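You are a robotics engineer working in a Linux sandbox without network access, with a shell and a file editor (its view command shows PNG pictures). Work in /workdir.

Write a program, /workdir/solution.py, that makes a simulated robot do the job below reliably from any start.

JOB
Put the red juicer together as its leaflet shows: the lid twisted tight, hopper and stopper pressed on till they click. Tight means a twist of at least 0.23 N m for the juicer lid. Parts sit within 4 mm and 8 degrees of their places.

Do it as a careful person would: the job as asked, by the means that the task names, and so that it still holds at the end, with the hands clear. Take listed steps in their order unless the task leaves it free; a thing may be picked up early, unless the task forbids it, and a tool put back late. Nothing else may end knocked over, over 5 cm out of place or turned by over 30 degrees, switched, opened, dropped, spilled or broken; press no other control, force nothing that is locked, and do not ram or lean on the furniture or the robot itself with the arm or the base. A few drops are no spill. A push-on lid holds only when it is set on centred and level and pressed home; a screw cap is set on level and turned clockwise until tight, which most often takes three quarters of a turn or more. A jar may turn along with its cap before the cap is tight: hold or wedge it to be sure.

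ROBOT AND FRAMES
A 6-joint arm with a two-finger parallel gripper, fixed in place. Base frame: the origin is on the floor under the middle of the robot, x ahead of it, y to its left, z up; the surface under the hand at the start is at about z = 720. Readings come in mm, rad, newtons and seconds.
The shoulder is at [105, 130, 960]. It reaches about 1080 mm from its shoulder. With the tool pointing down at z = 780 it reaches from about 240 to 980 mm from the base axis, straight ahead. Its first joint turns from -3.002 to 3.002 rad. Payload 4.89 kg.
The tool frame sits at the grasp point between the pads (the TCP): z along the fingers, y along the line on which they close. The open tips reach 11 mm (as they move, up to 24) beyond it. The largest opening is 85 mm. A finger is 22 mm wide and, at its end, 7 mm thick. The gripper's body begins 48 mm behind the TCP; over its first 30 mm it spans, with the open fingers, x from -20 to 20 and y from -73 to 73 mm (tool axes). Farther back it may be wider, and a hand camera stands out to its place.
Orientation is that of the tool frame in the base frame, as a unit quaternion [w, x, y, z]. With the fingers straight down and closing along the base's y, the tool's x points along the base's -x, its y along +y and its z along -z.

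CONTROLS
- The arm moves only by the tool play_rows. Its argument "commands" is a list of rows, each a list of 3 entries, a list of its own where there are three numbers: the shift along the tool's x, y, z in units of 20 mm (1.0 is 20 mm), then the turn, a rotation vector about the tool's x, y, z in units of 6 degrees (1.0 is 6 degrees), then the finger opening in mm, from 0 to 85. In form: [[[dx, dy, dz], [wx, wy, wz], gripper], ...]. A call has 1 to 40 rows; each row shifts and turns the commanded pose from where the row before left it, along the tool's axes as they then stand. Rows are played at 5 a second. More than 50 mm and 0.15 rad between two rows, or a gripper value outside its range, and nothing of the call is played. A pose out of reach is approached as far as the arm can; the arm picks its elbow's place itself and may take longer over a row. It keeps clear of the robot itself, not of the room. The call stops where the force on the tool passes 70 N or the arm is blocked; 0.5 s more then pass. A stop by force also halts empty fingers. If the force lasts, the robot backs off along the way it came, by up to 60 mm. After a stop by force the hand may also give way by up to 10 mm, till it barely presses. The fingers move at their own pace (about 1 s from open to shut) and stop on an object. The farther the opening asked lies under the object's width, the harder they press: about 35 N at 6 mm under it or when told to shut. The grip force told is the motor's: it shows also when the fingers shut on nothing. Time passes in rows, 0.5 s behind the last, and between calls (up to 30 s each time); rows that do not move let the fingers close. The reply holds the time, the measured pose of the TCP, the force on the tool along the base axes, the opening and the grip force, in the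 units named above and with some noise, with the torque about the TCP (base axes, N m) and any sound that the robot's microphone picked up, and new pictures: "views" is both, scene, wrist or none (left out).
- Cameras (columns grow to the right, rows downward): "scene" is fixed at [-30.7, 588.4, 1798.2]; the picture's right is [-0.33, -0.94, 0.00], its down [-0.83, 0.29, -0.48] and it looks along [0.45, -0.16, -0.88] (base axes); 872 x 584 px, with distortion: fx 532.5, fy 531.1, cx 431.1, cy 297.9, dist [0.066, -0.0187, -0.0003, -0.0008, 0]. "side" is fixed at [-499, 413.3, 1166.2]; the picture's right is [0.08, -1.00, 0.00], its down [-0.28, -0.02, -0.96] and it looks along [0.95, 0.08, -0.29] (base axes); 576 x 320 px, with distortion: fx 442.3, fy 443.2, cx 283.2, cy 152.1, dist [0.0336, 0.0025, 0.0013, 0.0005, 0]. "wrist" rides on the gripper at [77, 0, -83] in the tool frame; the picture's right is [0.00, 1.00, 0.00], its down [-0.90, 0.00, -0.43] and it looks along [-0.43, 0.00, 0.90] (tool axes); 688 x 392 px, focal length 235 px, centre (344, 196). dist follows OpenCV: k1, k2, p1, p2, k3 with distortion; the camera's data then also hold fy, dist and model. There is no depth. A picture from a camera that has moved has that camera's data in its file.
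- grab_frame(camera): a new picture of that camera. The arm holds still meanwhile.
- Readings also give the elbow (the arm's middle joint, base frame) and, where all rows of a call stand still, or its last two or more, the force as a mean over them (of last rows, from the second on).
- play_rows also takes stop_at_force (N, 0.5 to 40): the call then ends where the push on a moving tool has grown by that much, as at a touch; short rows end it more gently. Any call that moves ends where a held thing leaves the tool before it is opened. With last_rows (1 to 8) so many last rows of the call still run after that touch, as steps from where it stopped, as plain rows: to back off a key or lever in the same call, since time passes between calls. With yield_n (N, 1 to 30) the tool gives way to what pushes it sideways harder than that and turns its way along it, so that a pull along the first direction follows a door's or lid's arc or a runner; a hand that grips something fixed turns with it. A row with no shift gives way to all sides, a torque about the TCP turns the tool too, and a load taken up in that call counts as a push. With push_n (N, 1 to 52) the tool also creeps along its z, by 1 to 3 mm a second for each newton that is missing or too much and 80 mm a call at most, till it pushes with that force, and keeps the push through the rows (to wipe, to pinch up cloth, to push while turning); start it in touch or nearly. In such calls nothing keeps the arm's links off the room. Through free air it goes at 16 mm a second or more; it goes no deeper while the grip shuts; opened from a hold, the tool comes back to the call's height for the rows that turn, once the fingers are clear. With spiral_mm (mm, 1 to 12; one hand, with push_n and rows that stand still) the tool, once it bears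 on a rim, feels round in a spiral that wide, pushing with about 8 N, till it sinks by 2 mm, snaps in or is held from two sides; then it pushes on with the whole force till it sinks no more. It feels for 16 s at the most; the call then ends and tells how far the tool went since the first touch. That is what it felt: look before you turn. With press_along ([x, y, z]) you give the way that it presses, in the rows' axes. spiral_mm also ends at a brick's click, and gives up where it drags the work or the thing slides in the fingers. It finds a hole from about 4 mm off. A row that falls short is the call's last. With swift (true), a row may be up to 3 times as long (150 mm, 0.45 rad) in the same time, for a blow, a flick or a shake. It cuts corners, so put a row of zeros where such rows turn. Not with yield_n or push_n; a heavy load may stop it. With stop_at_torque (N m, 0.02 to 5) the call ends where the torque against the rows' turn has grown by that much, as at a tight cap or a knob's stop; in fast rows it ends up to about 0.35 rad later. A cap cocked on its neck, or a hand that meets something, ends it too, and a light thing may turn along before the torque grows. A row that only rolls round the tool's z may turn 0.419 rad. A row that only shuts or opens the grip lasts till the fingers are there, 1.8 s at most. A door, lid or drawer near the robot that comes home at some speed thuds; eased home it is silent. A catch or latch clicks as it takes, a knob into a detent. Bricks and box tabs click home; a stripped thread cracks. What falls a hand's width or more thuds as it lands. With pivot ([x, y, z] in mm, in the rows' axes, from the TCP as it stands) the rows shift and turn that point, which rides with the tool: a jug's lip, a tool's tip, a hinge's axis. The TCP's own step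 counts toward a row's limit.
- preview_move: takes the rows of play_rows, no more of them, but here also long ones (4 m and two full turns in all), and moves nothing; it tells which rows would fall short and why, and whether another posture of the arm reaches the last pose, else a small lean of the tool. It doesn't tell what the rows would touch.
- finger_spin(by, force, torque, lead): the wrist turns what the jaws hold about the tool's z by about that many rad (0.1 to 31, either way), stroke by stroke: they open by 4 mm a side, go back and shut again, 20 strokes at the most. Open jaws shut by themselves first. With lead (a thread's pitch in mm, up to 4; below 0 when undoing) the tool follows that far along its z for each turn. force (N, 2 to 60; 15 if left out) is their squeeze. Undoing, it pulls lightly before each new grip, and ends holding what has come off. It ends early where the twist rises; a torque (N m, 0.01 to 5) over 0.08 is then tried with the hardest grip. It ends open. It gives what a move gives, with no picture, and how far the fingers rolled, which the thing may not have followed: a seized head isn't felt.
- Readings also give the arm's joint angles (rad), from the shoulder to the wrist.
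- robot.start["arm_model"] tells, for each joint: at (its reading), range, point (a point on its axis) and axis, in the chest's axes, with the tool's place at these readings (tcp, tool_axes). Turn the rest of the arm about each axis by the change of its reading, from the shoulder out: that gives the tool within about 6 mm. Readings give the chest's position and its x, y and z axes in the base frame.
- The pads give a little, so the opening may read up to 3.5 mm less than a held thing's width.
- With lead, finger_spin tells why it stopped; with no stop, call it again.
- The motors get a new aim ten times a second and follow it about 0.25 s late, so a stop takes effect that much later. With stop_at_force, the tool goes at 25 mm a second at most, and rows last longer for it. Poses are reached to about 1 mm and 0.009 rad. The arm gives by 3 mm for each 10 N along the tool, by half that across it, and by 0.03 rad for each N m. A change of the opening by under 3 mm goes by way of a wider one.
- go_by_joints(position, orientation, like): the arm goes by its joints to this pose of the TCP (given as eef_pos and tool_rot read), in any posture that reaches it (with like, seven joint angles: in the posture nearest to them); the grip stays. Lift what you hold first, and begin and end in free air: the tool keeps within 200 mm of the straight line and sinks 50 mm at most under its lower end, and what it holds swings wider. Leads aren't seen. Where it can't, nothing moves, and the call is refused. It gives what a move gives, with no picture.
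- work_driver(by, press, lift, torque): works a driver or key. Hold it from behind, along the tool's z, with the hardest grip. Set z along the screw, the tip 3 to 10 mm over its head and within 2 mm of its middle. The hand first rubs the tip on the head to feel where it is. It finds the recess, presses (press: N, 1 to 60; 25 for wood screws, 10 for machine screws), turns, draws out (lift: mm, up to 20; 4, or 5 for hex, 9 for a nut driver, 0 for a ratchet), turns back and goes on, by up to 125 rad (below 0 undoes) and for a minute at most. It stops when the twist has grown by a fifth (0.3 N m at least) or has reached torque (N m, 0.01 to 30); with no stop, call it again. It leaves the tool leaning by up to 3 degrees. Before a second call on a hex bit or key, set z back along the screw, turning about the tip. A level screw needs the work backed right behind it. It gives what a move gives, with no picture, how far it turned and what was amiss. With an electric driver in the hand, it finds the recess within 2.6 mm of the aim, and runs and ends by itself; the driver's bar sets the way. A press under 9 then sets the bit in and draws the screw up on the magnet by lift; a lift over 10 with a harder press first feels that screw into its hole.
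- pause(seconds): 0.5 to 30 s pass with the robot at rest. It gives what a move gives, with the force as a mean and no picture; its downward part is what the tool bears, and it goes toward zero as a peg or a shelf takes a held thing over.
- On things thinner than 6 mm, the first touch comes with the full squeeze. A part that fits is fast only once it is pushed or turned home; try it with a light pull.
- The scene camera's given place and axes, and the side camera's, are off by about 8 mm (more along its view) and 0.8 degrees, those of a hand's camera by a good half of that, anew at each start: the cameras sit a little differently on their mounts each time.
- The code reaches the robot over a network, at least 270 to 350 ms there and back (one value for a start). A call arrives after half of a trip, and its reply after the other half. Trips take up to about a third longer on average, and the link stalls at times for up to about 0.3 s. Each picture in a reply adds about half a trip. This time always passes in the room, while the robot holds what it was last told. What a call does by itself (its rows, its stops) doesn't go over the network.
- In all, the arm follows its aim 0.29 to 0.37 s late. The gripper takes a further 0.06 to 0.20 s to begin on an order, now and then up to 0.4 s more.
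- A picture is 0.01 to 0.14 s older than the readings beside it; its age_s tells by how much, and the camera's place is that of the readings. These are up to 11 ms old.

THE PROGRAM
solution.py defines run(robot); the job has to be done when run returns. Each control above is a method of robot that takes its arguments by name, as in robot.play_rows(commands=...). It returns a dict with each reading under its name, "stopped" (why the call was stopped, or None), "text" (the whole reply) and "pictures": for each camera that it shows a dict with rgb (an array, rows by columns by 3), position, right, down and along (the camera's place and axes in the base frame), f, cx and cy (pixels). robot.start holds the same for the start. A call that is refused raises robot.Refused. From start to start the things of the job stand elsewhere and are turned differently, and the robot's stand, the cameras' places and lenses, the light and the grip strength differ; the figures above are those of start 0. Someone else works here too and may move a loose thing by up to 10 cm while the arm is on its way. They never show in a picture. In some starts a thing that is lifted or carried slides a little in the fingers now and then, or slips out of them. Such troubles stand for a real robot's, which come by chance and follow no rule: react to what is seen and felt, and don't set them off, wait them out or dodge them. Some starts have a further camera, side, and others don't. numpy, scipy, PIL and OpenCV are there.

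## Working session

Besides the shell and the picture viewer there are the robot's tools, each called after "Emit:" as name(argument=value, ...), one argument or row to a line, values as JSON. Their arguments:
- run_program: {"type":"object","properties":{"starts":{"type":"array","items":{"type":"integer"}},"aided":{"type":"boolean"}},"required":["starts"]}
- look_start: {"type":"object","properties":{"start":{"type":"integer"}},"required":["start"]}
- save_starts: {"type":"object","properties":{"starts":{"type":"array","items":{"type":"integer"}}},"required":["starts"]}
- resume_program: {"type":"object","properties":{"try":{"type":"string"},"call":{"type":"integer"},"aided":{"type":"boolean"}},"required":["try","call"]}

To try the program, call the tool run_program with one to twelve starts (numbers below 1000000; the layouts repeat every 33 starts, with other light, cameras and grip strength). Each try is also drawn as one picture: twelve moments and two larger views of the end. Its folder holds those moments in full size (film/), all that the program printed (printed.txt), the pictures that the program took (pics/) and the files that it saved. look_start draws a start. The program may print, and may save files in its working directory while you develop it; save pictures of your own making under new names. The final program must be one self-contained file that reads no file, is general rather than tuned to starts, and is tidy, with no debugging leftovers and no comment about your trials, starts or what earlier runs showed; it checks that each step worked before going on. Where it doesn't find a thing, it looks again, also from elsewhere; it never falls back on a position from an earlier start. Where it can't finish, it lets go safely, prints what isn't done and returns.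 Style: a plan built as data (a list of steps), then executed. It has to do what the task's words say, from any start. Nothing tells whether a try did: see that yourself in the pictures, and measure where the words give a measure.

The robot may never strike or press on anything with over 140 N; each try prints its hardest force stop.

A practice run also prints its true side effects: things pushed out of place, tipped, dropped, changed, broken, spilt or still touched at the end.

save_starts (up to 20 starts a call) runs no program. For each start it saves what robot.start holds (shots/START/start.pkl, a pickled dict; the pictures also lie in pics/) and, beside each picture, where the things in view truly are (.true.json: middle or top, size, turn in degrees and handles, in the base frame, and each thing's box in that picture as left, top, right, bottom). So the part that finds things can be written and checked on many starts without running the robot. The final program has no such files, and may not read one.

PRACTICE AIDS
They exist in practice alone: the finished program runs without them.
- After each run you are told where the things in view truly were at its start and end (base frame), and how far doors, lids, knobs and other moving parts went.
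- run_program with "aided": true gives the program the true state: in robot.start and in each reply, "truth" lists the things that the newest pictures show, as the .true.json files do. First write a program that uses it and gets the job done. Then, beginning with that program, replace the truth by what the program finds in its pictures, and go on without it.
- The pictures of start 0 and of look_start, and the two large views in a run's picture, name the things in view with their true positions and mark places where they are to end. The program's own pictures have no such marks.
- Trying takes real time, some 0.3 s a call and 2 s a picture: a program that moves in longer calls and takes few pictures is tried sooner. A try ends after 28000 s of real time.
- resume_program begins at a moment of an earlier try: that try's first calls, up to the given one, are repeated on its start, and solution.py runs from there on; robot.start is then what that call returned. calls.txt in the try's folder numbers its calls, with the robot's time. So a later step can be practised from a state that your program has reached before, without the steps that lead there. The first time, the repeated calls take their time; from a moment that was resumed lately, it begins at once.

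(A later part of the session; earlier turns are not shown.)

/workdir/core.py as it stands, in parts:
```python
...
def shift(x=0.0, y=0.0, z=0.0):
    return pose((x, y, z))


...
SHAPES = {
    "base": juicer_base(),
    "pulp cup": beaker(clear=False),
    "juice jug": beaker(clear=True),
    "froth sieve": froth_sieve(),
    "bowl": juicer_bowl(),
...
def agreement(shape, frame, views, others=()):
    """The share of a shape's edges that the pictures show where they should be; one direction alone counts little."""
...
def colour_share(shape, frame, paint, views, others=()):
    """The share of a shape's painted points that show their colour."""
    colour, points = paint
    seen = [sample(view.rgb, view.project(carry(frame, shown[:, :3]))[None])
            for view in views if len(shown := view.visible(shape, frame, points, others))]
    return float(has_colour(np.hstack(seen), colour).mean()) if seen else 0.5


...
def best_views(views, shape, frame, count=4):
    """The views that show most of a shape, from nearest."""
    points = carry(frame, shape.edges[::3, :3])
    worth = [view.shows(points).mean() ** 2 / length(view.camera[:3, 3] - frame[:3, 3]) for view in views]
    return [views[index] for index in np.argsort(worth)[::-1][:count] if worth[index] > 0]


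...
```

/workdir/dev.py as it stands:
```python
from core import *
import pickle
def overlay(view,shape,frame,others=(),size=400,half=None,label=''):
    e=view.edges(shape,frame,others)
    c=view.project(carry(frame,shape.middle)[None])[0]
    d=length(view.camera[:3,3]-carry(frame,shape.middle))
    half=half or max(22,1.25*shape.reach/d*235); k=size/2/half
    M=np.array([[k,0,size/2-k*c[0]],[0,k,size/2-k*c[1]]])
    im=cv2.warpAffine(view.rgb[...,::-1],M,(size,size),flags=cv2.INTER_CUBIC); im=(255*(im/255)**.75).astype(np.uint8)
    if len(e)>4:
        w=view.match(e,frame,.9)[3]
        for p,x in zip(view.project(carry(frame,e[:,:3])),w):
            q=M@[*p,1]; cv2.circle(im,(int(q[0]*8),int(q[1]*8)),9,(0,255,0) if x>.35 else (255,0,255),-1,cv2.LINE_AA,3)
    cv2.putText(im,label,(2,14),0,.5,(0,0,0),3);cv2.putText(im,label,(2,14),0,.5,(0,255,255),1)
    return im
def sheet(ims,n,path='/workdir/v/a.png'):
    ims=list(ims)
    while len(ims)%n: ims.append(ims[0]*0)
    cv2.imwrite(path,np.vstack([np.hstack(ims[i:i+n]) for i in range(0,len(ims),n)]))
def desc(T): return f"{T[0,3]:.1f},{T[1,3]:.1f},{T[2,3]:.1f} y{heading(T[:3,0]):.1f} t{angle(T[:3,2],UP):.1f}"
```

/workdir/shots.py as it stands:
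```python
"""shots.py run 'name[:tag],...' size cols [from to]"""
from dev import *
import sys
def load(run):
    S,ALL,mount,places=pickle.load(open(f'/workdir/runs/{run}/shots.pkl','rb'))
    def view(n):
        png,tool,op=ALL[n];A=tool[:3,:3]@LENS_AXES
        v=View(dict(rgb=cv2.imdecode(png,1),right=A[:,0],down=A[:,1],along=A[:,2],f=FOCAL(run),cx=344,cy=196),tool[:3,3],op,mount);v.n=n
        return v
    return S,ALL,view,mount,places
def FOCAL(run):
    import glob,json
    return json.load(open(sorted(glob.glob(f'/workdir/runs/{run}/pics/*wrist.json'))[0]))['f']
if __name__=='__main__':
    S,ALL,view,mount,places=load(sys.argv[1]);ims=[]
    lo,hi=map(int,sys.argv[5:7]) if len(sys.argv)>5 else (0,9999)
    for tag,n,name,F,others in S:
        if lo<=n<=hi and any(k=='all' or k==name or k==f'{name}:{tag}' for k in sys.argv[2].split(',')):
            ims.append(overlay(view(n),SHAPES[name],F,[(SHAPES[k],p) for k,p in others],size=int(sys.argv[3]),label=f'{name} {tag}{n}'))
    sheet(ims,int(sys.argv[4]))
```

Emit:
run_program(
  starts=[96,97,99,100,101,102,103,104,105,106,107,108],
)

```text
start 96: the program ran to its end; ended at 886 s after 253 calls; force stops 0; side effects: none; picture: runs/019_start96/film.png
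truly, at the start (base frame, mm): juice jug middle [788.0, 262.0, 772.0], turned 162.0 degrees; pulp cup middle [718.0, 177.0, 772.0], turned 9.0 degrees; froth sieve middle [845.0, 470.0, 737.0], turned -116.0 degrees; juicer bowl middle [435.0, 771.0, 762.0], turned -45.0 degrees; hub seal middle [425.0, 303.0, 725.0], turned -33.0 degrees; wiper frame middle [175.0, 747.0, 754.0], turned -38.0 degrees; strainer cone middle [945.0, 384.0, 763.0], turned -47.0 degrees; juicer auger middle [537.0, 397.0, 762.0], turned -60.0 degrees; food pusher middle [291.0, 433.0, 764.0], turned -75.0 degrees; juicer lid middle [345.0, 635.0, 770.0], turned -45.0 degrees; feed hopper middle [962.0, 187.0, 750.0], turned 168.0 degrees; drip stopper middle [658.0, 631.0, 739.0], turned -76.0 degrees; packing ring middle [582.0, 342.0, 733.0], turned 135.0 degrees; juicer base middle [607.0, 508.0, 815.0], turned -45.0 degrees; oak board middle [575.0, 490.0, 724.0], turned -45.0 degrees
truly, at the end (base frame, mm): juice jug middle [688.0, 425.0, 782.0], turned 135.0 degrees; pulp cup middle [525.0, 590.0, 782.0], turned -46.0 degrees; froth sieve middle [687.0, 425.0, 825.0], turned 136.0 degrees; juicer bowl middle [608.0, 506.0, 897.0], turned -45.0 degrees; hub seal middle [607.0, 508.0, 873.0], turned -31.0 degrees; wiper frame middle [605.0, 507.0, 894.0], turned -39.0 degrees; strainer cone middle [607.0, 508.0, 905.0], turned -86.0 degrees; juicer auger middle [607.0, 508.0, 912.0], turned -52.0 degrees; food pusher middle [606.0, 507.0, 1003.0], turned -60.0 degrees; juicer lid middle [607.0, 508.0, 961.0], turned 177.0 degrees; feed hopper middle [607.0, 508.0, 1012.0], turned 178.0 degrees; drip stopper middle [674.0, 440.0, 886.0], turned 14.0 degrees
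#17 aside stopper
#129 the arm was stopped on its way (stopped in row 8: the held thing left 
#175 the lid has slipped out
#253 The juicer is put together.

start 97: the program ran to its end; ended at 806 s after 227 calls; force stops 0; side effects: none; picture: runs/019_start97/film.png
truly, at the start (base frame, mm): juice jug middle [823.0, -333.0, 772.0], turned -101.0 degrees; pulp cup middle [761.0, -516.0, 772.0], turned 140.0 degrees; froth sieve middle [564.0, -143.0, 736.0], turned -66.0 degrees; juicer bowl middle [853.0, 238.0, 762.0], turned -90.0 degrees; hub seal middle [550.0, -301.0, 725.0], turned -178.0 degrees; wiper frame middle [673.0, 381.0, 754.0], turned -156.0 degrees; strainer cone middle [955.0, -186.0, 762.0], turned -3.0 degrees; juicer auger middle [912.0, -48.0, 762.0], turned -85.0 degrees; food pusher middle [643.0, -287.0, 772.0], turned 173.0 degrees; juicer lid middle [616.0, 212.0, 770.0], turned 24.0 degrees; feed hopper middle [912.0, -563.0, 746.0], turned 70.0 degrees; drip stopper middle [647.0, -418.0, 739.0], turned 74.0 degrees; packing ring middle [653.0, -170.0, 733.0], turned 90.0 degrees; juicer base middle [788.0, -70.0, 815.0], turned -90.0 degrees
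truly, at the end (base frame, mm): juice jug middle [787.0, -185.0, 782.0], turned 90.0 degrees; pulp cup middle [788.0, 47.0, 782.0], turned 90.0 degrees; froth sieve middle [789.0, -184.0, 825.0], turned -90.0 degrees; juicer bowl middle [788.0, -72.0, 897.0], turned -89.0 degrees; hub seal middle [788.0, -70.0, 873.0], turned -179.0 degrees; wiper frame middle [789.0, -70.0, 894.0], turned -154.0 degrees; strainer cone middle [789.0, -70.0, 905.0], turned -2.0 degrees; juicer auger middle [788.0, -70.0, 912.0], turned -85.0 degrees; food pusher middle [787.0, -70.0, 1003.0], turned 173.0 degrees; juicer lid middle [788.0, -70.0, 961.0], turned -66.0 degrees; feed hopper middle [788.0, -70.0, 1012.0], turned 70.0 degrees; drip stopper middle [789.0, -166.0, 886.0], turned 180.0 degrees
#227 The juicer is put together.

start 99: the program ran to its end; ended at 755 s after 214 calls; force stops 0; side effects: none; picture: runs/019_start99/film.png
truly, at the start (base frame, mm): juice jug middle [598.0, 168.0, 772.0], turned 120.0 degrees; pulp cup middle [664.0, 32.0, 772.0], turned -67.0 degrees; froth sieve middle [409.0, 267.0, 738.0], turned 20.0 degrees; juicer bowl middle [400.0, 665.0, 762.0], turned -45.0 degrees; hub seal middle [762.0, 366.0, 733.0], turned 41.0 degrees; wiper frame middle [165.0, 616.0, 754.0], turned -132.0 degrees; strainer cone middle [877.0, 317.0, 762.0], turned 128.0 degrees; juicer auger middle [470.0, 181.0, 758.0], turned 127.0 degrees; food pusher middle [368.0, 358.0, 772.0], turned -3.0 degrees; juicer lid middle [293.0, 500.0, 770.0], turned 73.0 degrees; feed hopper middle [999.0, 165.0, 747.0], turned 130.0 degrees; drip stopper middle [780.0, 69.0, 739.0], turned 14.0 degrees; juicer base middle [571.0, 402.0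, 815.0], turned -45.0 degrees
truly, at the end (base frame, mm): juice jug middle [653.0, 321.0, 782.0], turned -45.0 degrees; pulp cup middle [490.0, 483.0, 782.0], turned 135.0 degrees; froth sieve middle [653.0, 322.0, 825.0], turned -45.0 degrees; juicer bowl middle [573.0, 400.0, 897.0], turned -44.0 degrees; hub seal middle [571.0, 402.0, 873.0], turned 43.0 degrees; wiper frame middle [572.0, 401.0, 894.0], turned -132.0 degrees; strainer cone middle [571.0, 401.0, 905.0], turned 130.0 degrees; juicer auger middle [571.0, 402.0, 912.0], turned 130.0 degrees; food pusher middle [571.0, 401.0, 1003.0], turned -3.0 degrees; juicer lid middle [571.0, 402.0, 961.0], turned -17.0 degrees; feed hopper middle [571.0, 402.0, 1012.0], turned 129.0 degrees; drip stopper middle [640.0, 335.0, 886.0], turned 119.0 degrees
#214 The juicer is put together.

start 100: the program ran to its end; ended at 331 s after 63 calls; force stops 0; side effects: none; picture: runs/019_start100/film.png
truly, at the start (base frame, mm): juice jug middle [610.0, 198.0, 770.0], turned -168.0 degrees; pulp cup middle [800.0, 293.0, 772.0], turned -137.0 degrees; froth sieve middle [384.0, 419.0, 736.0], turned -129.0 degrees; juicer bowl middle [344.0, 841.0, 762.0], turned 140.0 degrees; hub seal middle [700.0, 591.0, 733.0], turned -9.0 degrees; wiper frame middle [92.0, 803.0, 754.0], turned -23.0 degrees; strainer cone middle [721.0, 390.0, 765.0], turned 161.0 degrees; juicer auger middle [275.0, 532.0, 759.0], turned -91.0 degrees; food pusher middle [437.0, 283.0, 764.0], turned -8.0 degrees; juicer lid middle [243.0, 691.0, 770.0], turned 140.0 degrees; feed hopper middle [948.0, 371.0, 747.0], turned -115.0 degrees; drip stopper middle [525.0, 733.0, 739.0], turned 32.0 degrees
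truly, at the end (base frame, mm): juice jug middle [610.0, 198.0, 770.0], turned -168.0 degrees; pulp cup middle [800.0, 293.0, 772.0], turned -137.0 degrees; froth sieve middle [384.0, 419.0, 736.0], turned -129.0 degrees; juicer bowl middle [344.0, 841.0, 762.0], turned 140.0 degrees; hub seal middle [700.0, 591.0, 733.0], turned -9.0 degrees; wiper frame middle [92.0, 803.0, 754.0], turned -23.0 degrees; strainer cone middle [721.0, 390.0, 765.0], turned 161.0 degrees; juicer auger middle [275.0, 532.0, 759.0], turned -91.0 degrees; food pusher middle [437.0, 283.0, 764.0], turned -8.0 degrees; juicer lid middle [243.0, 691.0, 770.0], turned 140.0 degrees; feed hopper middle [948.0, 371.0, 747.0], turned -115.0 degrees; drip stopper middle [525.0, 733.0, 739.0], turned 32.0 degrees
#61 the pusher is nowhere to be seen
CRASH t in self.layer(level)[1])
                                                                                              ~~~~~~~~~~^^^^^^^
  File "solution.py", line 554, in layer
    pixels = view.project(cells)
             ^^^^^^^^^^^^
AttributeError: 'NoneType' object has no attribute 'project'

start 101: the program ran to its end; ended at 909 s after 252 calls; force stops 0; side effects: none; picture: runs/019_start101/film.png
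truly, at the start (base frame, mm): juice jug middle [720.0, 228.0, 772.0], turned 126.0 degrees; pulp cup middle [543.0, 303.0, 772.0], turned -59.0 degrees; froth sieve middle [339.0, 298.0, 731.0], turned 80.0 degrees; juicer bowl middle [329.0, 807.0, 762.0], turned -45.0 degrees; hub seal middle [495.0, 208.0, 725.0], turned 120.0 degrees; wiper frame middle [97.0, 865.0, 753.0], turned -112.0 degrees; strainer cone middle [745.0, 526.0, 762.0], turned 115.0 degrees; juicer auger middle [244.0, 399.0, 754.0], turned 144.0 degrees; food pusher middle [705.0, 600.0, 742.0], turned 148.0 degrees; juicer lid middle [191.0, 621.0, 770.0], turned -77.0 degrees; feed hopper middle [840.0, 276.0, 750.0], turned -112.0 degrees; drip stopper middle [756.0, 400.0, 739.0], turned 42.0 degrees; juicer base middle [501.0, 543.0, 815.0], turned -45.0 degrees; oak board middle [469.0, 525.0, 724.0], turned -45.0 degrees; packing ring middle [476.0, 377.0, 733.0], turned 135.0 degrees
truly, at the end (base frame, mm): juice jug middle [582.0, 461.0, 782.0], turned -45.0 degrees; pulp cup middle [420.0, 624.0, 782.0], turned 136.0 degrees; froth sieve middle [582.0, 461.0, 825.0], turned -45.0 degrees; juicer bowl middle [502.0, 542.0, 897.0], turned -45.0 degrees; hub seal middle [501.0, 544.0, 873.0], turned 123.0 degrees; wiper frame middle [502.0, 543.0, 894.0], turned -109.0 degrees; strainer cone middle [500.0, 545.0, 905.0], turned 112.0 degrees; juicer auger middle [500.0, 543.0, 912.0], turned 128.0 degrees; food pusher middle [500.0, 543.0, 1003.0], turned -178.0 degrees; juicer lid middle [501.0, 544.0, 961.0], turned -167.0 degrees; feed hopper middle [501.0, 544.0, 1012.0], turned -97.0 degrees; drip stopper middle [569.0, 476.0, 886.0], turned 117.0 degrees
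truly, parts that move: brown box back bottom flap turns from 90 (shut) to 0 (open) degrees: 0 at the start, 0 to 0 on the way, 0 at the end; brown box left bottom flap turns from 90 (shut) to 0 (open) degrees: 0 at the start, 0 to 0 on the way, 0 at the end
#42 the juice jug has slipped out
#148 the arm was stopped on its way (stopped in row 12: the held thing left
#252 The juicer is put together.

start 102: the program ran to its end; ended at 797 s after 228 calls; force stops 0; side effects: none; picture: runs/019_start102/film.png
truly, at the start (base frame, mm): juice jug middle [689.0, 594.0, 768.0], turned -22.0 degrees; pulp cup middle [645.0, 168.0, 772.0], turned -116.0 degrees; froth sieve middle [501.0, 228.0, 736.0], turned -108.0 degrees; juicer bowl middle [329.0, 807.0, 762.0], turned -45.0 degrees; hub seal middle [424.0, 399.0, 733.0], turned -121.0 degrees; wiper frame middle [83.0, 824.0, 754.0], turned 41.0 degrees; strainer cone middle [738.0, 405.0, 765.0], turned -45.0 degrees; juicer auger middle [589.0, 665.0, 759.0], turned 63.0 degrees; food pusher middle [148.0, 478.0, 764.0], turned 132.0 degrees; juicer lid middle [251.0, 664.0, 770.0], turned 53.0 degrees; feed hopper middle [890.0, 316.0, 750.0], turned -69.0 degrees; drip stopper middle [600.0, 361.0, 739.0], turned 50.0 degrees; juicer base middle [501.0, 543.0, 815.0], turned -45.0 degrees; oak board middle [469.0, 525.0, 724.0], turned -45.0 degrees; packing ring middle [476.0, 377.0, 733.0], turned 135.0 degrees
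truly, at the end (base frame, mm): juice jug middle [581.0, 462.0, 782.0], turned 135.0 degrees; pulp cup middle [419.0, 624.0, 782.0], turned 135.0 degrees; froth sieve middle [581.0, 462.0, 825.0], turned -45.0 degrees; juicer bowl middle [502.0, 541.0, 897.0], turned -44.0 degrees; hub seal middle [500.0, 543.0, 873.0], turned -122.0 degrees; wiper frame middle [502.0, 542.0, 894.0], turned 41.0 degrees; strainer cone middle [500.0, 543.0, 905.0], turned -48.0 degrees; juicer auger middle [500.0, 543.0, 912.0], turned 14.0 degrees; food pusher middle [501.0, 543.0, 1003.0], turned 132.0 degrees; juicer lid middle [501.0, 543.0, 962.0], turned -78.0 degrees; feed hopper middle [501.0, 543.0, 1012.0], turned -72.0 degrees; drip stopper middle [569.0, 476.0, 886.0], turned 96.0 degrees
#127 the auger has slipped out
#150 the lid is no longer where it was
#228 The juicer is put together.

start 103: the program ran to its end; ended at 797 s after 224 calls; force stops 0; side effects: none; picture: runs/019_start103/film.png
truly, at the start (base frame, mm): juice jug middle [833.0, -136.0, 771.0], turned -34.0 degrees; pulp cup middle [597.0, -479.0, 772.0], turned 169.0 degrees; froth sieve middle [668.0, -333.0, 739.0], turned -73.0 degrees; juicer bowl middle [753.0, 238.0, 762.0], turned -90.0 degrees; hub seal middle [437.0, -12.0, 725.0], turned -71.0 degrees; wiper frame middle [600.0, 378.0, 754.0], turned 83.0 degrees; strainer cone middle [843.0, -330.0, 762.0], turned 145.0 degrees; juicer auger middle [438.0, -158.0, 754.0], turned -28.0 degrees; food pusher middle [525.0, -355.0, 772.0], turned -164.0 degrees; juicer lid middle [507.0, 191.0, 770.0], turned -11.0 degrees; feed hopper middle [808.0, -538.0, 748.0], turned -21.0 degrees; drip stopper middle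 [563.0, 31.0, 739.0], turned -40.0 degrees; packing ring middle [553.0, -170.0, 733.0], turned 90.0 degrees
truly, at the end (base frame, mm): juice jug middle [687.0, -186.0, 782.0], turned -90.0 degrees; pulp cup middle [689.0, 45.0, 782.0], turned -91.0 degrees; froth sieve middle [687.0, -186.0, 825.0], turned -90.0 degrees; juicer bowl middle [688.0, -72.0, 897.0], turned -89.0 degrees; hub seal middle [687.0, -70.0, 873.0], turned -71.0 degrees; wiper frame middle [688.0, -71.0, 894.0], turned 81.0 degrees; strainer cone middle [688.0, -69.0, 905.0], turned 144.0 degrees; juicer auger middle [687.0, -70.0, 912.0], turned -28.0 degrees; food pusher middle [688.0, -70.0, 1003.0], turned -164.0 degrees; juicer lid middle [688.0, -70.0, 961.0], turned -97.0 degrees; feed hopper middle [688.0, -70.0, 1012.0], turned -21.0 degrees; drip stopper middle [688.0, -166.0, 886.0], turned 35.0 degrees; juicer base middle [688.0, -70.0, 815.0], turned -90.0 degrees; packing ring middle [553.0, -170.0, 733.0], turned 90.0 degrees; oak board middle [653.0, -60.0, 724.0], turned -90.0 degrees
#22 the pulp cup has slipped out
#224 The juicer is put together.

start 104: the program ran to its end; ended at 813 s after 226 calls; force stops 0; side effects: none; picture: runs/019_start104/film.png
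truly, at the start (base frame, mm): juice jug middle [613.0, 278.0, 772.0], turned -155.0 degrees; pulp cup middle [723.0, 236.0, 772.0], turned -64.0 degrees; froth sieve middle [723.0, 571.0, 739.0], turned 57.0 degrees; juicer bowl middle [329.0, 878.0, 762.0], turned -45.0 degrees; hub seal middle [201.0, 604.0, 729.0], turned -35.0 degrees; wiper frame middle [77.0, 933.0, 752.0], turned 22.0 degrees; strainer cone middle [677.0, 433.0, 765.0], turned -115.0 degrees; juicer auger middle [343.0, 469.0, 760.0], turned -139.0 degrees; food pusher middle [418.0, 338.0, 741.0], turned 131.0 degrees; juicer lid middle [163.0, 729.0, 770.0], turned -117.0 degrees; feed hopper middle [906.0, 405.0, 749.0], turned 63.0 degrees; drip stopper middle [359.0, 568.0, 739.0], turned 83.0 degrees; juicer base middle [501.0, 614.0, 815.0], turned -45.0 degrees; packing ring middle [476.0, 448.0, 733.0], turned 135.0 degrees
truly, at the end (base frame, mm): juice jug middle [582.0, 533.0, 782.0], turned 135.0 degrees; pulp cup middle [419.0, 696.0, 782.0], turned 135.0 degrees; froth sieve middle [581.0, 534.0, 825.0], turned -45.0 degrees; juicer bowl middle [502.0, 612.0, 897.0], turned -45.0 degrees; hub seal middle [501.0, 613.0, 873.0], turned -35.0 degrees; wiper frame middle [502.0, 612.0, 894.0], turned 22.0 degrees; strainer cone middle [502.0, 614.0, 905.0], turned -116.0 degrees; juicer auger middle [500.0, 614.0, 912.0], turned -164.0 degrees; food pusher middle [500.0, 613.0, 1003.0], turned -99.0 degrees; juicer lid middle [501.0, 613.0, 961.0], turned 154.0 degrees; feed hopper middle [501.0, 613.0, 1012.0], turned 61.0 degrees; drip stopper middle [568.0, 545.0, 886.0], turned 129.0 degrees
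#226 The juicer is put together.

start 105: the program ran to its end; ended at 771 s after 209 calls; force stops 0; side effects: none; picture: runs/019_start105/film.png
truly, at the start (base frame, mm): juice jug middle [822.0, 474.0, 772.0], turned -134.0 degrees; pulp cup middle [914.0, 86.0, 772.0], turned -122.0 degrees; froth sieve middle [750.0, 89.0, 739.0], turned 163.0 degrees; juicer bowl middle [470.0, 736.0, 762.0], turned -45.0 degrees; hub seal middle [510.0, 184.0, 725.0], turned -90.0 degrees; wiper frame middle [255.0, 728.0, 754.0], turned -55.0 degrees; strainer cone middle [964.0, 356.0, 764.0], turned -100.0 degrees; juicer auger middle [518.0, 282.0, 759.0], turned 14.0 degrees; food pusher middle [511.0, 436.0, 772.0], turned -54.0 degrees; juicer lid middle [346.0, 516.0, 770.0], turned 68.0 degrees; feed hopper middle [1063.0, 219.0, 748.0], turned -2.0 degrees; drip stopper middle [446.0, 351.0, 731.0], turned -29.0 degrees
truly, at the end (base frame, mm): juice jug middle [723.0, 392.0, 782.0], turned -45.0 degrees; pulp cup middle [562.0, 553.0, 782.0], turned 136.0 degrees; froth sieve middle [722.0, 393.0, 825.0], turned -45.0 degrees; juicer bowl middle [643.0, 471.0, 897.0], turned -44.0 degrees; hub seal middle [642.0, 472.0, 873.0], turned -91.0 degrees; wiper frame middle [643.0, 473.0, 894.0], turned -53.0 degrees; strainer cone middle [642.0, 473.0, 905.0], turned -103.0 degrees; juicer auger middle [642.0, 473.0, 912.0], turned 16.0 degrees; food pusher middle [642.0, 472.0, 1003.0], turned -55.0 degrees; juicer lid middle [642.0, 473.0, 961.0], turned -20.0 degrees; feed hopper middle [642.0, 473.0, 1012.0], turned -9.0 degrees; drip stopper middle [711.0, 406.0, 886.0], turned 30.0 degrees
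#209 The juicer is put together.

start 106: the program ran to its end; ended at 797 s after 223 calls; force stops 0; side effects: none; picture: runs/019_start106/film.png
truly, at the start (base frame, mm): juice jug middle [431.0, 300.0, 770.0], turned -152.0 degrees; pulp cup middle [582.0, 158.0, 771.0], turned -141.0 degrees; froth sieve middle [519.0, 242.0, 739.0], turned -76.0 degrees; juicer bowl middle [329.0, 807.0, 762.0], turned -45.0 degrees; hub seal middle [312.0, 665.0, 733.0], turned -97.0 degrees; wiper frame middle [118.0, 805.0, 754.0], turned 129.0 degrees; strainer cone middle [766.0, 426.0, 765.0], turned 22.0 degrees; juicer auger middle [287.0, 357.0, 754.0], turned -127.0 degrees; food pusher middle [614.0, 586.0, 772.0], turned 120.0 degrees; juicer lid middle [158.0, 592.0, 770.0], turned -12.0 degrees; feed hopper middle [851.0, 191.0, 747.0], turned -26.0 degrees; drip stopper middle [240.0, 503.0, 731.0], turned 126.0 degrees; packing ring middle [476.0, 377.0, 733.0], turned 135.0 degrees
truly, at the end (base frame, mm): juice jug middle [581.0, 462.0, 782.0], turned 135.0 degrees; pulp cup middle [419.0, 624.0, 782.0], turned 136.0 degrees; froth sieve middle [581.0, 461.0, 825.0], turned 135.0 degrees; juicer bowl middle [502.0, 542.0, 897.0], turned -45.0 degrees; hub seal middle [501.0, 544.0, 873.0], turned -97.0 degrees; wiper frame middle [500.0, 544.0, 894.0], turned 131.0 degrees; strainer cone middle [502.0, 544.0, 905.0], turned 23.0 degrees; juicer auger middle [501.0, 543.0, 912.0], turned -158.0 degrees; food pusher middle [502.0, 543.0, 1003.0], turned 135.0 degrees; juicer lid middle [501.0, 543.0, 961.0], turned -101.0 degrees; feed hopper middle [501.0, 543.0, 1012.0], turned 5.0 degrees; drip stopper middle [569.0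, 476.0, 886.0], turned 171.0 degrees
truly, parts that move: brown box back bottom flap turns from 90 (shut) to 0 (open) degrees: 0 at the start, 0 to 0 on the way, 0 at the end; brown box left bottom flap turns from 90 (shut) to 0 (open) degrees: 0 at the start, 0 to 0 on the way, 0 at the end
#223 The juicer is put together.

start 107: the program ran to its end; ended at 752 s after 231 calls; force stops 0; side effects: none; picture: runs/019_start107/film.png
truly, at the start (base frame, mm): juice jug middle [728.0, -320.0, 772.0], turned -90.0 degrees; pulp cup middle [650.0, -466.0, 772.0], turned 129.0 degrees; froth sieve middle [633.0, -270.0, 739.0], turned -90.0 degrees; juicer bowl middle [853.0, 238.0, 762.0], turned -90.0 degrees; hub seal middle [613.0, -95.0, 733.0], turned -2.0 degrees; wiper frame middle [687.0, 408.0, 754.0], turned 51.0 degrees; strainer cone middle [959.0, -107.0, 757.0], turned -124.0 degrees; juicer auger middle [526.0, 17.0, 754.0], turned 31.0 degrees; food pusher middle [556.0, -261.0, 764.0], turned 121.0 degrees; juicer lid middle [595.0, 154.0, 770.0], turned 84.0 degrees; feed hopper middle [893.0, -502.0, 750.0], turned 16.0 degrees; drip stopper middle [545.0, -156.0, 731.0], turned -109.0 degrees
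truly, at the end (base frame, mm): juice jug middle [787.0, -185.0, 782.0], turned -90.0 degrees; pulp cup middle [789.0, 45.0, 782.0], turned 90.0 degrees; froth sieve middle [788.0, -186.0, 825.0], turned -90.0 degrees; juicer bowl middle [788.0, -71.0, 897.0], turned -89.0 degrees; hub seal middle [789.0, -69.0, 873.0], turned 0.0 degrees; wiper frame middle [788.0, -70.0, 894.0], turned 52.0 degrees; strainer cone middle [789.0, -68.0, 905.0], turned -122.0 degrees; juicer auger middle [788.0, -69.0, 912.0], turned 31.0 degrees; food pusher middle [788.0, -69.0, 1003.0], turned 121.0 degrees; juicer lid middle [788.0, -69.0, 961.0], turned -6.0 degrees; feed hopper middle [788.0, -69.0, 1012.0], turned 15.0 degrees; drip stopper middle [790.0, -165.0, 886.0], turned -18.0 degrees
#231 The juicer is put together.

start 108: the program ran to its end; ended at 762 s after 210 calls; force stops 0; side effects: none; picture: runs/019_start108/film.png
truly, at the start (base frame, mm): juice jug middle [610.0, 396.0, 772.0], turned 79.0 degrees; pulp cup middle [754.0, 262.0, 772.0], turned -137.0 degrees; froth sieve middle [301.0, 526.0, 739.0], turned -133.0 degrees; juicer bowl middle [261.0, 872.0, 762.0], turned -47.0 degrees; hub seal middle [382.0, 437.0, 733.0], turned -128.0 degrees; wiper frame middle [48.0, 796.0, 754.0], turned -160.0 degrees; strainer cone middle [765.0, 505.0, 762.0], turned -139.0 degrees; juicer auger middle [596.0, 670.0, 758.0], turned -56.0 degrees; food pusher middle [274.0, 711.0, 772.0], turned 147.0 degrees; juicer lid middle [157.0, 673.0, 770.0], turned 135.0 degrees; feed hopper middle [674.0, 596.0, 746.0], turned -48.0 degrees; drip stopper middle [375.0, 503.0, 739.0], turned 114.0 degrees; juicer base middle [465.0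, 578.0, 815.0], turned -45.0 degrees; packing ring middle [441.0, 412.0, 733.0], turned 135.0 degrees; oak board middle [433.0, 561.0, 724.0], turned -45.0 degrees
truly, at the end (base frame, mm): juice jug middle [547.0, 497.0, 782.0], turned -45.0 degrees; pulp cup middle [384.0, 660.0, 782.0], turned 135.0 degrees; froth sieve middle [547.0, 498.0, 825.0], turned 136.0 degrees; juicer bowl middle [467.0, 577.0, 897.0], turned -44.0 degrees; hub seal middle [465.0, 577.0, 873.0], turned -127.0 degrees; wiper frame middle [466.0, 577.0, 894.0], turned -159.0 degrees; strainer cone middle [466.0, 578.0, 905.0], turned -137.0 degrees; juicer auger middle [465.0, 578.0, 912.0], turned -54.0 degrees; food pusher middle [465.0, 577.0, 1003.0], turned 147.0 degrees; juicer lid middle [465.0, 578.0, 961.0], turned 46.0 degrees; feed hopper middle [465.0, 578.0, 1012.0], turned -49.0 degrees; drip stopper middle [534.0, 511.0, 886.0], turned 170.0 degrees
#210 The juicer is put together.
```

```bash
cd /workdir; grep -v '^  #' runs/019_start100/log.txt | cut -c1-110 | head -22
cat > t22.py <<'EOF'
import shots,sys
from dev import *
S,ALL,view,mount,places=shots.load('019_start100')
sh=SHAPES['pusher'];F=shift(437,283,720);vs=[view(n) for n in sorted(ALL) if n>0]
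vs=best_views(vs,sh,F,10);ims=[]
for v in vs:
    ims.append(overlay(v,sh,F,size=300,label=f'{v.n} {agreement(sh,F,[v]):.2f} c{colour_share(sh,F,sh.paint,[v]):.2f} g{v.grain:.1f}',half=50))
sheet(ims,5)
EOF
python3 t22.py
```

```text
calibrate True 534.7,583.8,725.6 y-45 t0.3 536.1,578.6,727.9 y-45 t0.0 [-4.9,1.6,-1.1]r[0.0,-0.0,-0.1]
search_round juice jug [610. 197. 773.] 200 True 605.5,193.0,816.6 y-168 t172.1
search_round pusher [898. 422. 768.] 200 False None
search_round pusher [435. 364. 741.] 200 False None
search_round pusher [435. 364. 741.] 200 False None
survey () pulp cup 800.2,292.1,727.3 y44 t0.7; juice jug 605.5,193.0,816.6 y-168 t172.1; froth sieve 385.1,420
search_round pusher [ 381. 1069.  770.] 200 False None
search_round pusher [423. 278. 768.] 200 False None
search_round pusher [894. 427. 768.] 200 False None
survey (320, 4, 2) pusher None
search_round pusher [437. 284. 764.] 200 False None
search_round pusher [397. 362. 743.] 200 False None
search_round pusher [397. 362. 743.] 200 False None
survey (250, 6, 3) pusher None
!!! the pusher is nowhere to be seen
Traceback (most recent call last):
  File "solution.py", line 1789, in run
    try: _run(SPY[0])
         ~~~~^^^^^^^^
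  File "solution.py", line 1712, in run
    fitter.persist(fitter.prepare, tries=2)
    ~~~~~~~~~~~~~~^^^^^^^^^^^^^^^^^^^^^^^^^
```

View /workdir/v/a.png

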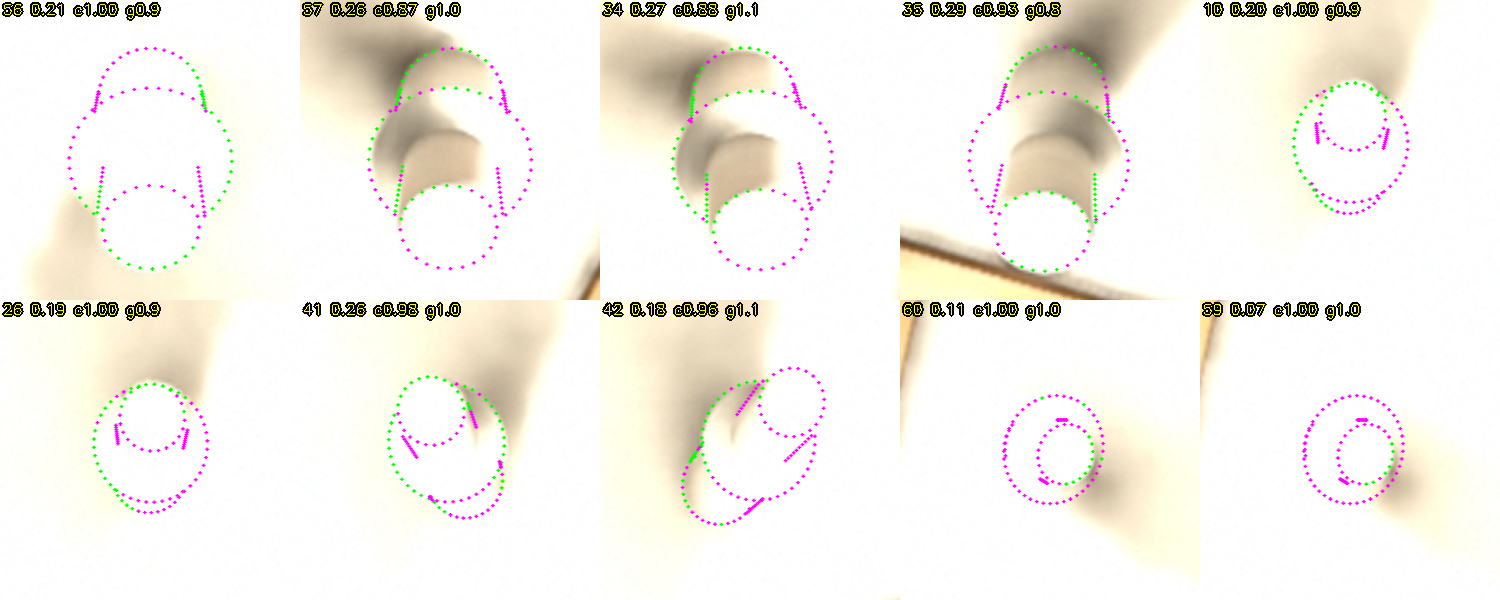

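```bash
cd /workdir; wc -l src/*.py; cat src/b_sight.py
```

```text
  333 src/a_shapes.py
  164 src/b_sight.py
  149 src/c_find.py
  172 src/d_arm.py
  162 src/e_room.py
  141 src/f_grips.py
  171 src/g_eyes.py
  433 src/h_job.py
 1725 total


# ---------------------------------------------------------------- pictures

LENS = np.array([77.0, 0.0, -83.0])                                          # in the tool frame
LENS_AXES = np.array([[0, -0.9028, -0.4301], [1, 0, 0], [0, -0.4301, 0.9028]])  # right, down, along


def edge_tensor(rgb, grain=0.0, shadows=0.0):
    """Products xx, xy, yy of the colour gradients, in units of a faint edge that stands out from the grain.

    Slopes that are wider than `shadows` pixels are left out.
    """
    image = rgb.astype(np.float32)
    image = 13 * np.sqrt(image + 6) - 7 * np.sqrt(259 - image)
    if shadows:
        image = 1.3 * (image - cv2.GaussianBlur(image, (0, 0), shadows))
    gx, gy = cv2.Scharr(image, -1, 1, 0, scale=1 / 32), cv2.Scharr(image, -1, 0, 1, scale=1 / 32)
    mean = np.full((1, 3), 1 / 3 / (1.5 + 1.5 * grain) ** 2, np.float32)
    return cv2.merge([cv2.transform(product, mean) for product in (gx * gx, gx * gy, gy * gy)])


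def sample(image, pixels):
    pixels = pixels.astype(np.float32)
    return cv2.remap(image, pixels[..., 0], pixels[..., 1], cv2.INTER_LINEAR, borderMode=cv2.BORDER_REPLICATE)


class View:
    """A picture of the hand camera. `mount` is the camera's pose on the tool, shared by all views."""

    def __init__(self, picture, position, opening, mount):
        axes = np.array([picture["right"], picture["down"], picture["along"]], float).T
        self.tool = pose(position, Rotation.from_matrix(axes @ LENS_AXES.T).as_matrix())
        self.rgb, self.opening, self.mount = picture["rgb"], opening, mount
        self.focal = picture["f"]
        self.centre = np.array([picture["cx"], picture["cy"]]) - 0.5
        self.size = np.array(self.rgb.shape[1::-1])
        self.grain = 1.5 * np.sqrt(np.percentile(edge_tensor(self.rgb)[::3, ::3, ::2].sum(axis=-1), 35))
        self.tensor = edge_tensor(self.rgb, self.grain)
        self.free = self.mask()

    @property
    def camera(self):
        return self.tool @ self.mount

    def pixels(self, local):
        return local[..., :2] / np.maximum(local[..., 2:], 1) * self.focal + self.centre

    def project(self, points):
        return self.pixels(carry(inverse(self.camera), points))

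    def mask(self):
        """The pixels that show neither the hand nor the picture's border."""
        mask = np.pad(np.ones(self.size[::-1] - 8, np.uint8), 4)
        for corners in hand_pieces(self.opening)[:-3]:
            pixels = self.pixels(carry(inverse(self.mount), corners.reshape(-1, 3)))
            hull = cv2.convexHull(np.clip(pixels + 0.5, -5000, 5000).astype(np.int32))
            cv2.fillConvexPoly(mask, hull, 0)
            cv2.polylines(mask, [hull], True, 0, 6)
        return mask

    def shows(self, points):
        """Which points lie in the picture and not behind the hand."""
        columns, rows = np.clip(self.project(points) + 0.5, 0, self.size - 1).astype(int).T
        return self.free[rows, columns] > 0

    def visible(self, shape, frame, samples, others):
        """Those of a shape's samples that the picture can show."""
        eye = self.camera[:3, 3]
        samples = samples[self.shows(carry(frame, samples[:, :3]))]
        for other, place in [(shape, frame), *others]:
            back = inverse(place)
            samples = samples[~other.hides(carry(back @ frame, samples[:, :3]), carry(back, eye), other is shape)]
        return samples

    def edges(self, shape, frame, others):
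        return self.visible(shape, frame, shape.outline(carry(inverse(frame), self.camera[:3, 3])), others)

    def match(self, edges, frame, spread):
        """Look across each edge sample for the picture's edges, within about `spread` pixels.

        Gives the samples in the camera's frame, the change of their pixel offset per mm that they
        move, the offsets to the edges found and how clear those are (0 to 1).
        """
        into = inverse(self.camera) @ frame
        local = carry(into, edges[:, :3])
        pixels = self.pixels(local)
        along = unit(self.pixels(local + 0.2 * edges[:, 3:] @ into[:3, :3].T) - pixels)
        nx, ny = -along[:, 1:], along[:, :1]
        stride = max(0.7, spread / 5)
        count = int(2.5 * spread / stride) + 2
        steps = np.arange(-count, count + 1) * stride
        xx, xy, yy = np.moveaxis(sample(self.tensor, pixels[:, None] + steps[:, None] * np.c_[nx, ny][:, None]), -1, 0)
        across = np.maximum(xx * nx * nx + 2 * xy * nx * ny + yy * ny * ny, 0)
        size = np.sqrt(across)
        before, peak, after = size[:, :-2], size[:, 1:-1], size[:, 2:]
        offsets = steps[1:-1] + stride * np.clip((after - before) / (2 * (2 * peak - before - after) + 1e-6), -1, 1)
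        aligned = (across / (xx + yy + 1e-3))[:, 1:-1] ** 4
        weights = ((peak > before) & (peak >= after)) * aligned * peak ** 2 / (peak ** 2 + 1.5)
        weights = weights * np.exp(-0.5 * (offsets / spread) ** 2)
        pull = weights ** 2 * np.sqrt(np.minimum(peak, 8))
        offset = np.sum(pull * offsets, axis=1) / (pull.sum(axis=1) + 1e-9)
        depth = np.maximum(local[:, 2:], 1)
        slope = np.c_[nx, ny, -(nx * local[:, :1] + ny * local[:, 1:2]) / depth] * self.focal / depth
        return local, slope, offset, weights.max(axis=1)


# ---------------------------------------------------------------- fitting a shape to pictures

LOOSE = (30, 30, 30, 30, 30, 30)


def fit(shape, frame, views, others=(), start=8.0, slack=LOOSE, slack_axes=None, calibrate=False):
    """Move a shape till its edges lie on those of the pictures; gives its pose and the match (0 to 1).

    `start` is how many pixels it may be off. `slack` tells how far it is likely to shift along (mm)
    and turn about (degrees) the base's axes, or `slack_axes`. With `calibrate`, the camera's mount
    is corrected as well.
    """
    first = frame
    axes = np.eye(3) if slack_axes is None else slack_axes
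    prior = 1 / np.square(np.r_[slack[:3], np.radians(slack[3:]), [8] * 3, [0.012] * 3])
    free = 12 if calibrate else 6
    moved = np.zeros(12)
    spreads = np.r_[np.geomspace(max(start, 1.0), 0.9, 3 + int(3 * np.log2(max(start, 1.0)))), 0.8, 0.8]
    for index, spread in enumerate(spreads):
        if index % 4 == 0:
            edges = [view.edges(shape, frame, others) for view in views]
        pivot = carry(frame, shape.middle)
        matrix, vector = np.diag(prior), -prior * moved
        for view, seen in zip(views, edges):
            if len(seen) < 5:
                continue
            local, slope, offset, weight = view.match(seen, frame, spread)
            world = slope @ view.camera[:3, :3].T
            lever = carry(frame, seen[:, :3]) - pivot
            rows = np.hstack([world @ axes, np.cross(lever, world) @ axes, -slope, -np.cross(local, slope)])
            weight = weight / (4 + spread ** 2)
            matrix += rows.T @ (rows * weight[:, None])
            vector += rows.T @ (offset * weight)
        step = np.zeros(12)
        step[:free] = np.linalg.solve(matrix[:free, :free], vector[:free])
        moved += step
        frame = shift(*(pivot + axes @ step[:3])) @ pose(axes=spin(axes @ step[3:6])) @ shift(*-pivot) @ frame
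        if calibrate:
            views[0].mount[:] = views[0].mount @ pose(step[6:9], spin(step[9:]))
    if not shape.repeats:  # its turn about its own axis can't be seen, and stays as it was
        frame[:3, :3] = swing(first[:3, 2], frame[:3, 2]) @ first[:3, :3]
    return frame, agreement(shape, frame, views, others)


def agreement(shape, frame, views, others=()):
    """The share of a shape's edges that the pictures show where they should be; one direction alone counts little."""
    found, expected = 0.0, min(15.0, 0.1 * len(shape.edges))
    for view in views:
        seen = view.edges(shape, frame, others)
        if len(seen) >= 5:
            _, slope, _, weight = view.match(seen, frame, 0.9)
            normals = unit(slope[:, :2])
            shown, whole = (np.linalg.det(normals.T @ (normals * share[:, None]) + 0.2 * np.eye(2))
                            for share in (weight, np.ones(len(seen))))
            found += len(seen) * np.sqrt(shown / whole)
            expected += len(seen)
    return found / expected
```

```bash
cd /workdir; cat src/g_eyes.py
```

```text
# ---------------------------------------------------------------- looking

SURE = 0.36   # the likeness from which a thing counts as seen
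PLAIN = 0.45  # and from which no other pose is tried


def levelled(shape, frame):
    """The pose stood exactly upright, about the shape's middle."""
    middle = carry(frame, shape.middle)
    return pose(middle, swing(frame[:3, 2], UP) @ frame[:3, :3]) @ shift(*-shape.middle)


def evidence(shape, frame, match, views, others):
    """How many more of a shape's edges the views show than chance would, with a little credit for standing upright."""
    return (match - 0.25 + 0.03 * frame[2, 2]) * sum(len(view.edges(shape, frame, others)) for view in views)


class Eyes:
    """Keeps the room's list of what stands where true, with the hand camera."""

    def __init__(self, pilot):
        self.pilot, self.arm, self.room = pilot, pilot.arm, pilot.room

    def find_base(self):
        """Find the juicer's base, and measure on it how the camera sits on the hand."""
        shape, views = SHAPES["base"], [self.arm.view]
        for azimuth, distance in ((20, 560), (45, 600), (-10, 560), (30, 700), (65, 560), (-35, 560), (5, 700)):
            position = carry(turn("z", azimuth), (distance, 0, self.room.board + 400))
            views.append(self.pilot.travel(self.pilot.kinematics.tool(position, -UP, 0), look=True))
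            sweep = Sweep(views, shift(560, 200, self.room.board), (420, 680))
            frame, score = search(shape, sweep, rests=[np.eye(4)], start=12)
            if score > 0.25 and len(views) > 2 and self.calibrate(frame, views):
                return
        raise Trouble("the juicer's base is nowhere to be seen")

    def calibrate(self, guess, views):
        shape, room = SHAPES["base"], self.room
        outward = unit(np.append(guess[:2, 3], 0))
        yaw = heading(guess[:3, 0]) + 180 * (guess[:3, 1] @ outward < 0)
        room.bench = room.places["base"] = shift(*guess[:2, 3], room.board) @ turn("z", yaw)
        sights = [(0.15, -0.5, 270), (0.05, 0, 330), (0.8, 0, 250), (0.15, 0.5, 270), (-0.4, 0.3, 240)]
        views = views + [self.pilot.look_at(carry(room.bench, (0, 0, 90)), distance,
                                            out * outward + side * np.cross(UP, outward) - UP)
                         for out, side, distance in sights]
        flip = max((np.eye(4), turn("z", 180)),
                   key=lambda turned: colour_share(shape, room.bench @ turned, ("print", LABELS), views[-5:]))
        frame, score = fit(shape, room.bench @ flip, views, (), 14, (30, 30, 0.5, 0.01, 0.01, 10), calibrate=True)
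        if score < 0.45:
            self.arm.mount[:], room.bench, room.places = pose(LENS, LENS_AXES), None, {}
            return False
        room.bench, room.places["base"] = frame @ flip, frame
        return True

    def known(self, but=None):
        return [(SHAPES[name], place) for name, place in self.room.places.items() if name != but]

    def survey(self, names, distance=320, columns=4, rows=2):
        """Look over the whole table for the things named, then closely at each one in doubt."""
        base, views = self.room.bench, []
        for row, behind in enumerate(np.linspace(-170, 110, rows)):
            for along in np.linspace(-430, 430, columns)[::(-1) ** row]:
                views.append(self.pilot.look_at(carry(base, (along, behind, 0)), distance, -UP, above=230))
        sweep = Sweep(views, base @ shift(0, -40, -BOARD / 2), (630, 340))
        doubtful = {}
        for name in names:
            frame, score = search(SHAPES[name], sweep, self.known(), rests=[np.eye(4)])
            if score > PLAIN:
                self.room.places[name] = frame
            else:
                doubtful[name] = score
        for name in sorted(doubtful, key=doubtful.get, reverse=True):
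            wrong = []
            for _ in range(3):
                frame, _ = search(SHAPES[name], sweep, self.known() + wrong, count=5)
                if frame is None or self.search_round(name, carry(frame, SHAPES[name].middle), 200, hint=frame):
                    break
                wrong.append((SHAPES["stopper"], frame))

    def things_round(self, name, point):
        """The other things that stand round a point, and the height of the highest above the board."""
        others = [(other, place) for other, place in self.known(but=name)
                  if length(place[:2, 3] - point[:2]) < other.radius + 90]
        return others, max([0, *(carry(place, other.skin)[:, 2].max() - self.room.board for other, place in others)])

    def two_views(self, name, point, distance):
        """Views of a point, with the hand too high to meet a thing that may lie anywhere round it."""
        above = max(130, self.things_round(name, point)[1] + SHAPES[name].height + 50)
        first = self.pilot.look_at(point, distance, above=above)
        return [first, self.pilot.look_at(point, distance, unlike=[first], above=above)]

    def search_round(self, name, point, distance, views=None, hint=None, least=SURE):
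        """Search the table round a point, in the given views or in new ones; gives whether the thing was found."""
        shape, others = SHAPES[name], self.known(but=name)
        views = views or self.two_views(name, point, distance)
        sweep = Sweep(views, shift(*point[:2], self.room.board - BOARD / 2), (0.85 * distance, 0.85 * distance))
        frame, score = search(shape, sweep, others)
        if hint is not None:
            hint = fit(shape, hint, views, others, 6)[0]
            if (hinted := likeness(shape, hint, views, others)) > score and apart(shape, hint, others):
                frame, score = hint, hinted
        if score > least:
            self.room.places[name] = frame
        return score > least

    def search_aloft(self, name, point):
        """Search on and in the things that stand round a point; gives whether the thing was found."""
        shape, floor = SHAPES[name], self.room.board
        others, top = self.things_round(name, point)
        if not others:
            return False
        views = self.two_views(name, np.append(point[:2], floor + 0.7 * top), 230)
        cocked = [turn("y", lean) @ turn("z", yaw) for lean in (20, 40) for yaw in range(0, shape.repeats or 1, 90)]
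        rests = [shift(z=height - carry(rest, shape.skin)[:, 2].min()) @ rest
                 for rest in [np.eye(4), *cocked, *shape.rests()[1:]] for height in np.arange(top, 0, -12)]
        sweep = Sweep(views, shift(*point[:2], floor), (90 + shape.radius, 90 + shape.radius))
        frame, score = search(shape, sweep, others, 1, rests, possible=lodged)
        if score > SURE:
            self.room.places[name] = frame
        return score > SURE

    def measure(self, name, views, start=6.0, twins=True):
        """Fit a thing anew to these views; gives its likeness. It counts as upright unless they show otherwise."""
        shape, others = SHAPES[name], self.room.others(name)
        frame, score = fit(shape, self.room.places[name], views, others, start)
        if shape.twin and twins:
            flipped = frame @ shift(*shape.middle) @ turn(shape.twin, 180) @ shift(*-shape.middle)
            frame, score = max((frame, score), fit(shape, flipped, views, others, start),
                               key=lambda found: evidence(shape, *found, views, others))
        if angle(frame[:3, 2], UP) < 14:
            level, level_score = fit(shape, levelled(shape, frame), views, others, 2, (9, 9, 9, 0.02, 0.02, 9))
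            frame = level if level_score > 0.94 * score else frame
        score = likeness(shape, frame, views, others)
        if score > SURE:
            self.room.places[name] = frame
        return score

    def follow_up(self, name, views):
        """Correct the place of a standing thing that may have slid a little."""
        shape, place, others = SHAPES[name], self.room.places[name], self.room.others(name)
        frame, score = fit(shape, place, views, others, 6, (5, 5, 0.05, 0.02, 0.02, 3))
        if score > max(0.3, agreement(shape, place, views, others)):
            self.room.places[name] = frame

    def inspect(self, name):
        """Two close views of the place where a thing is thought to be."""
        shape = SHAPES[name]
        middle, self.arm.opening = carry(self.room.places[name], shape.middle), 85.0
        first = self.pilot.look_at(middle, 130 + shape.reach, shows=name)
        return [first, self.pilot.look_at(middle, 130 + shape.reach, unlike=[first], shows=name)]

    def locate(self, name):
        """Find a thing where it was last seen, near there or anywhere; gives close views of it."""
        surveys = [(320, 4, 2), (250, 6, 3)]
        for _ in range(6):
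            if name in self.room.places:
                views = self.inspect(name)
                score = self.measure(name, views)
                point = carry(self.room.places[name], SHAPES[name].middle)
                if score < PLAIN and self.search_round(name, point, 180, views, least=max(SURE, score + 0.06)):
                    continue
                if score > SURE:
                    return views
                del self.room.places[name]
                if self.search_round(name, point, 300) or self.search_aloft(name, point):
                    continue
            if not surveys:
                break
            self.survey([name], *surveys.pop(0))
        raise Trouble(f"the {name} is nowhere to be seen")
```

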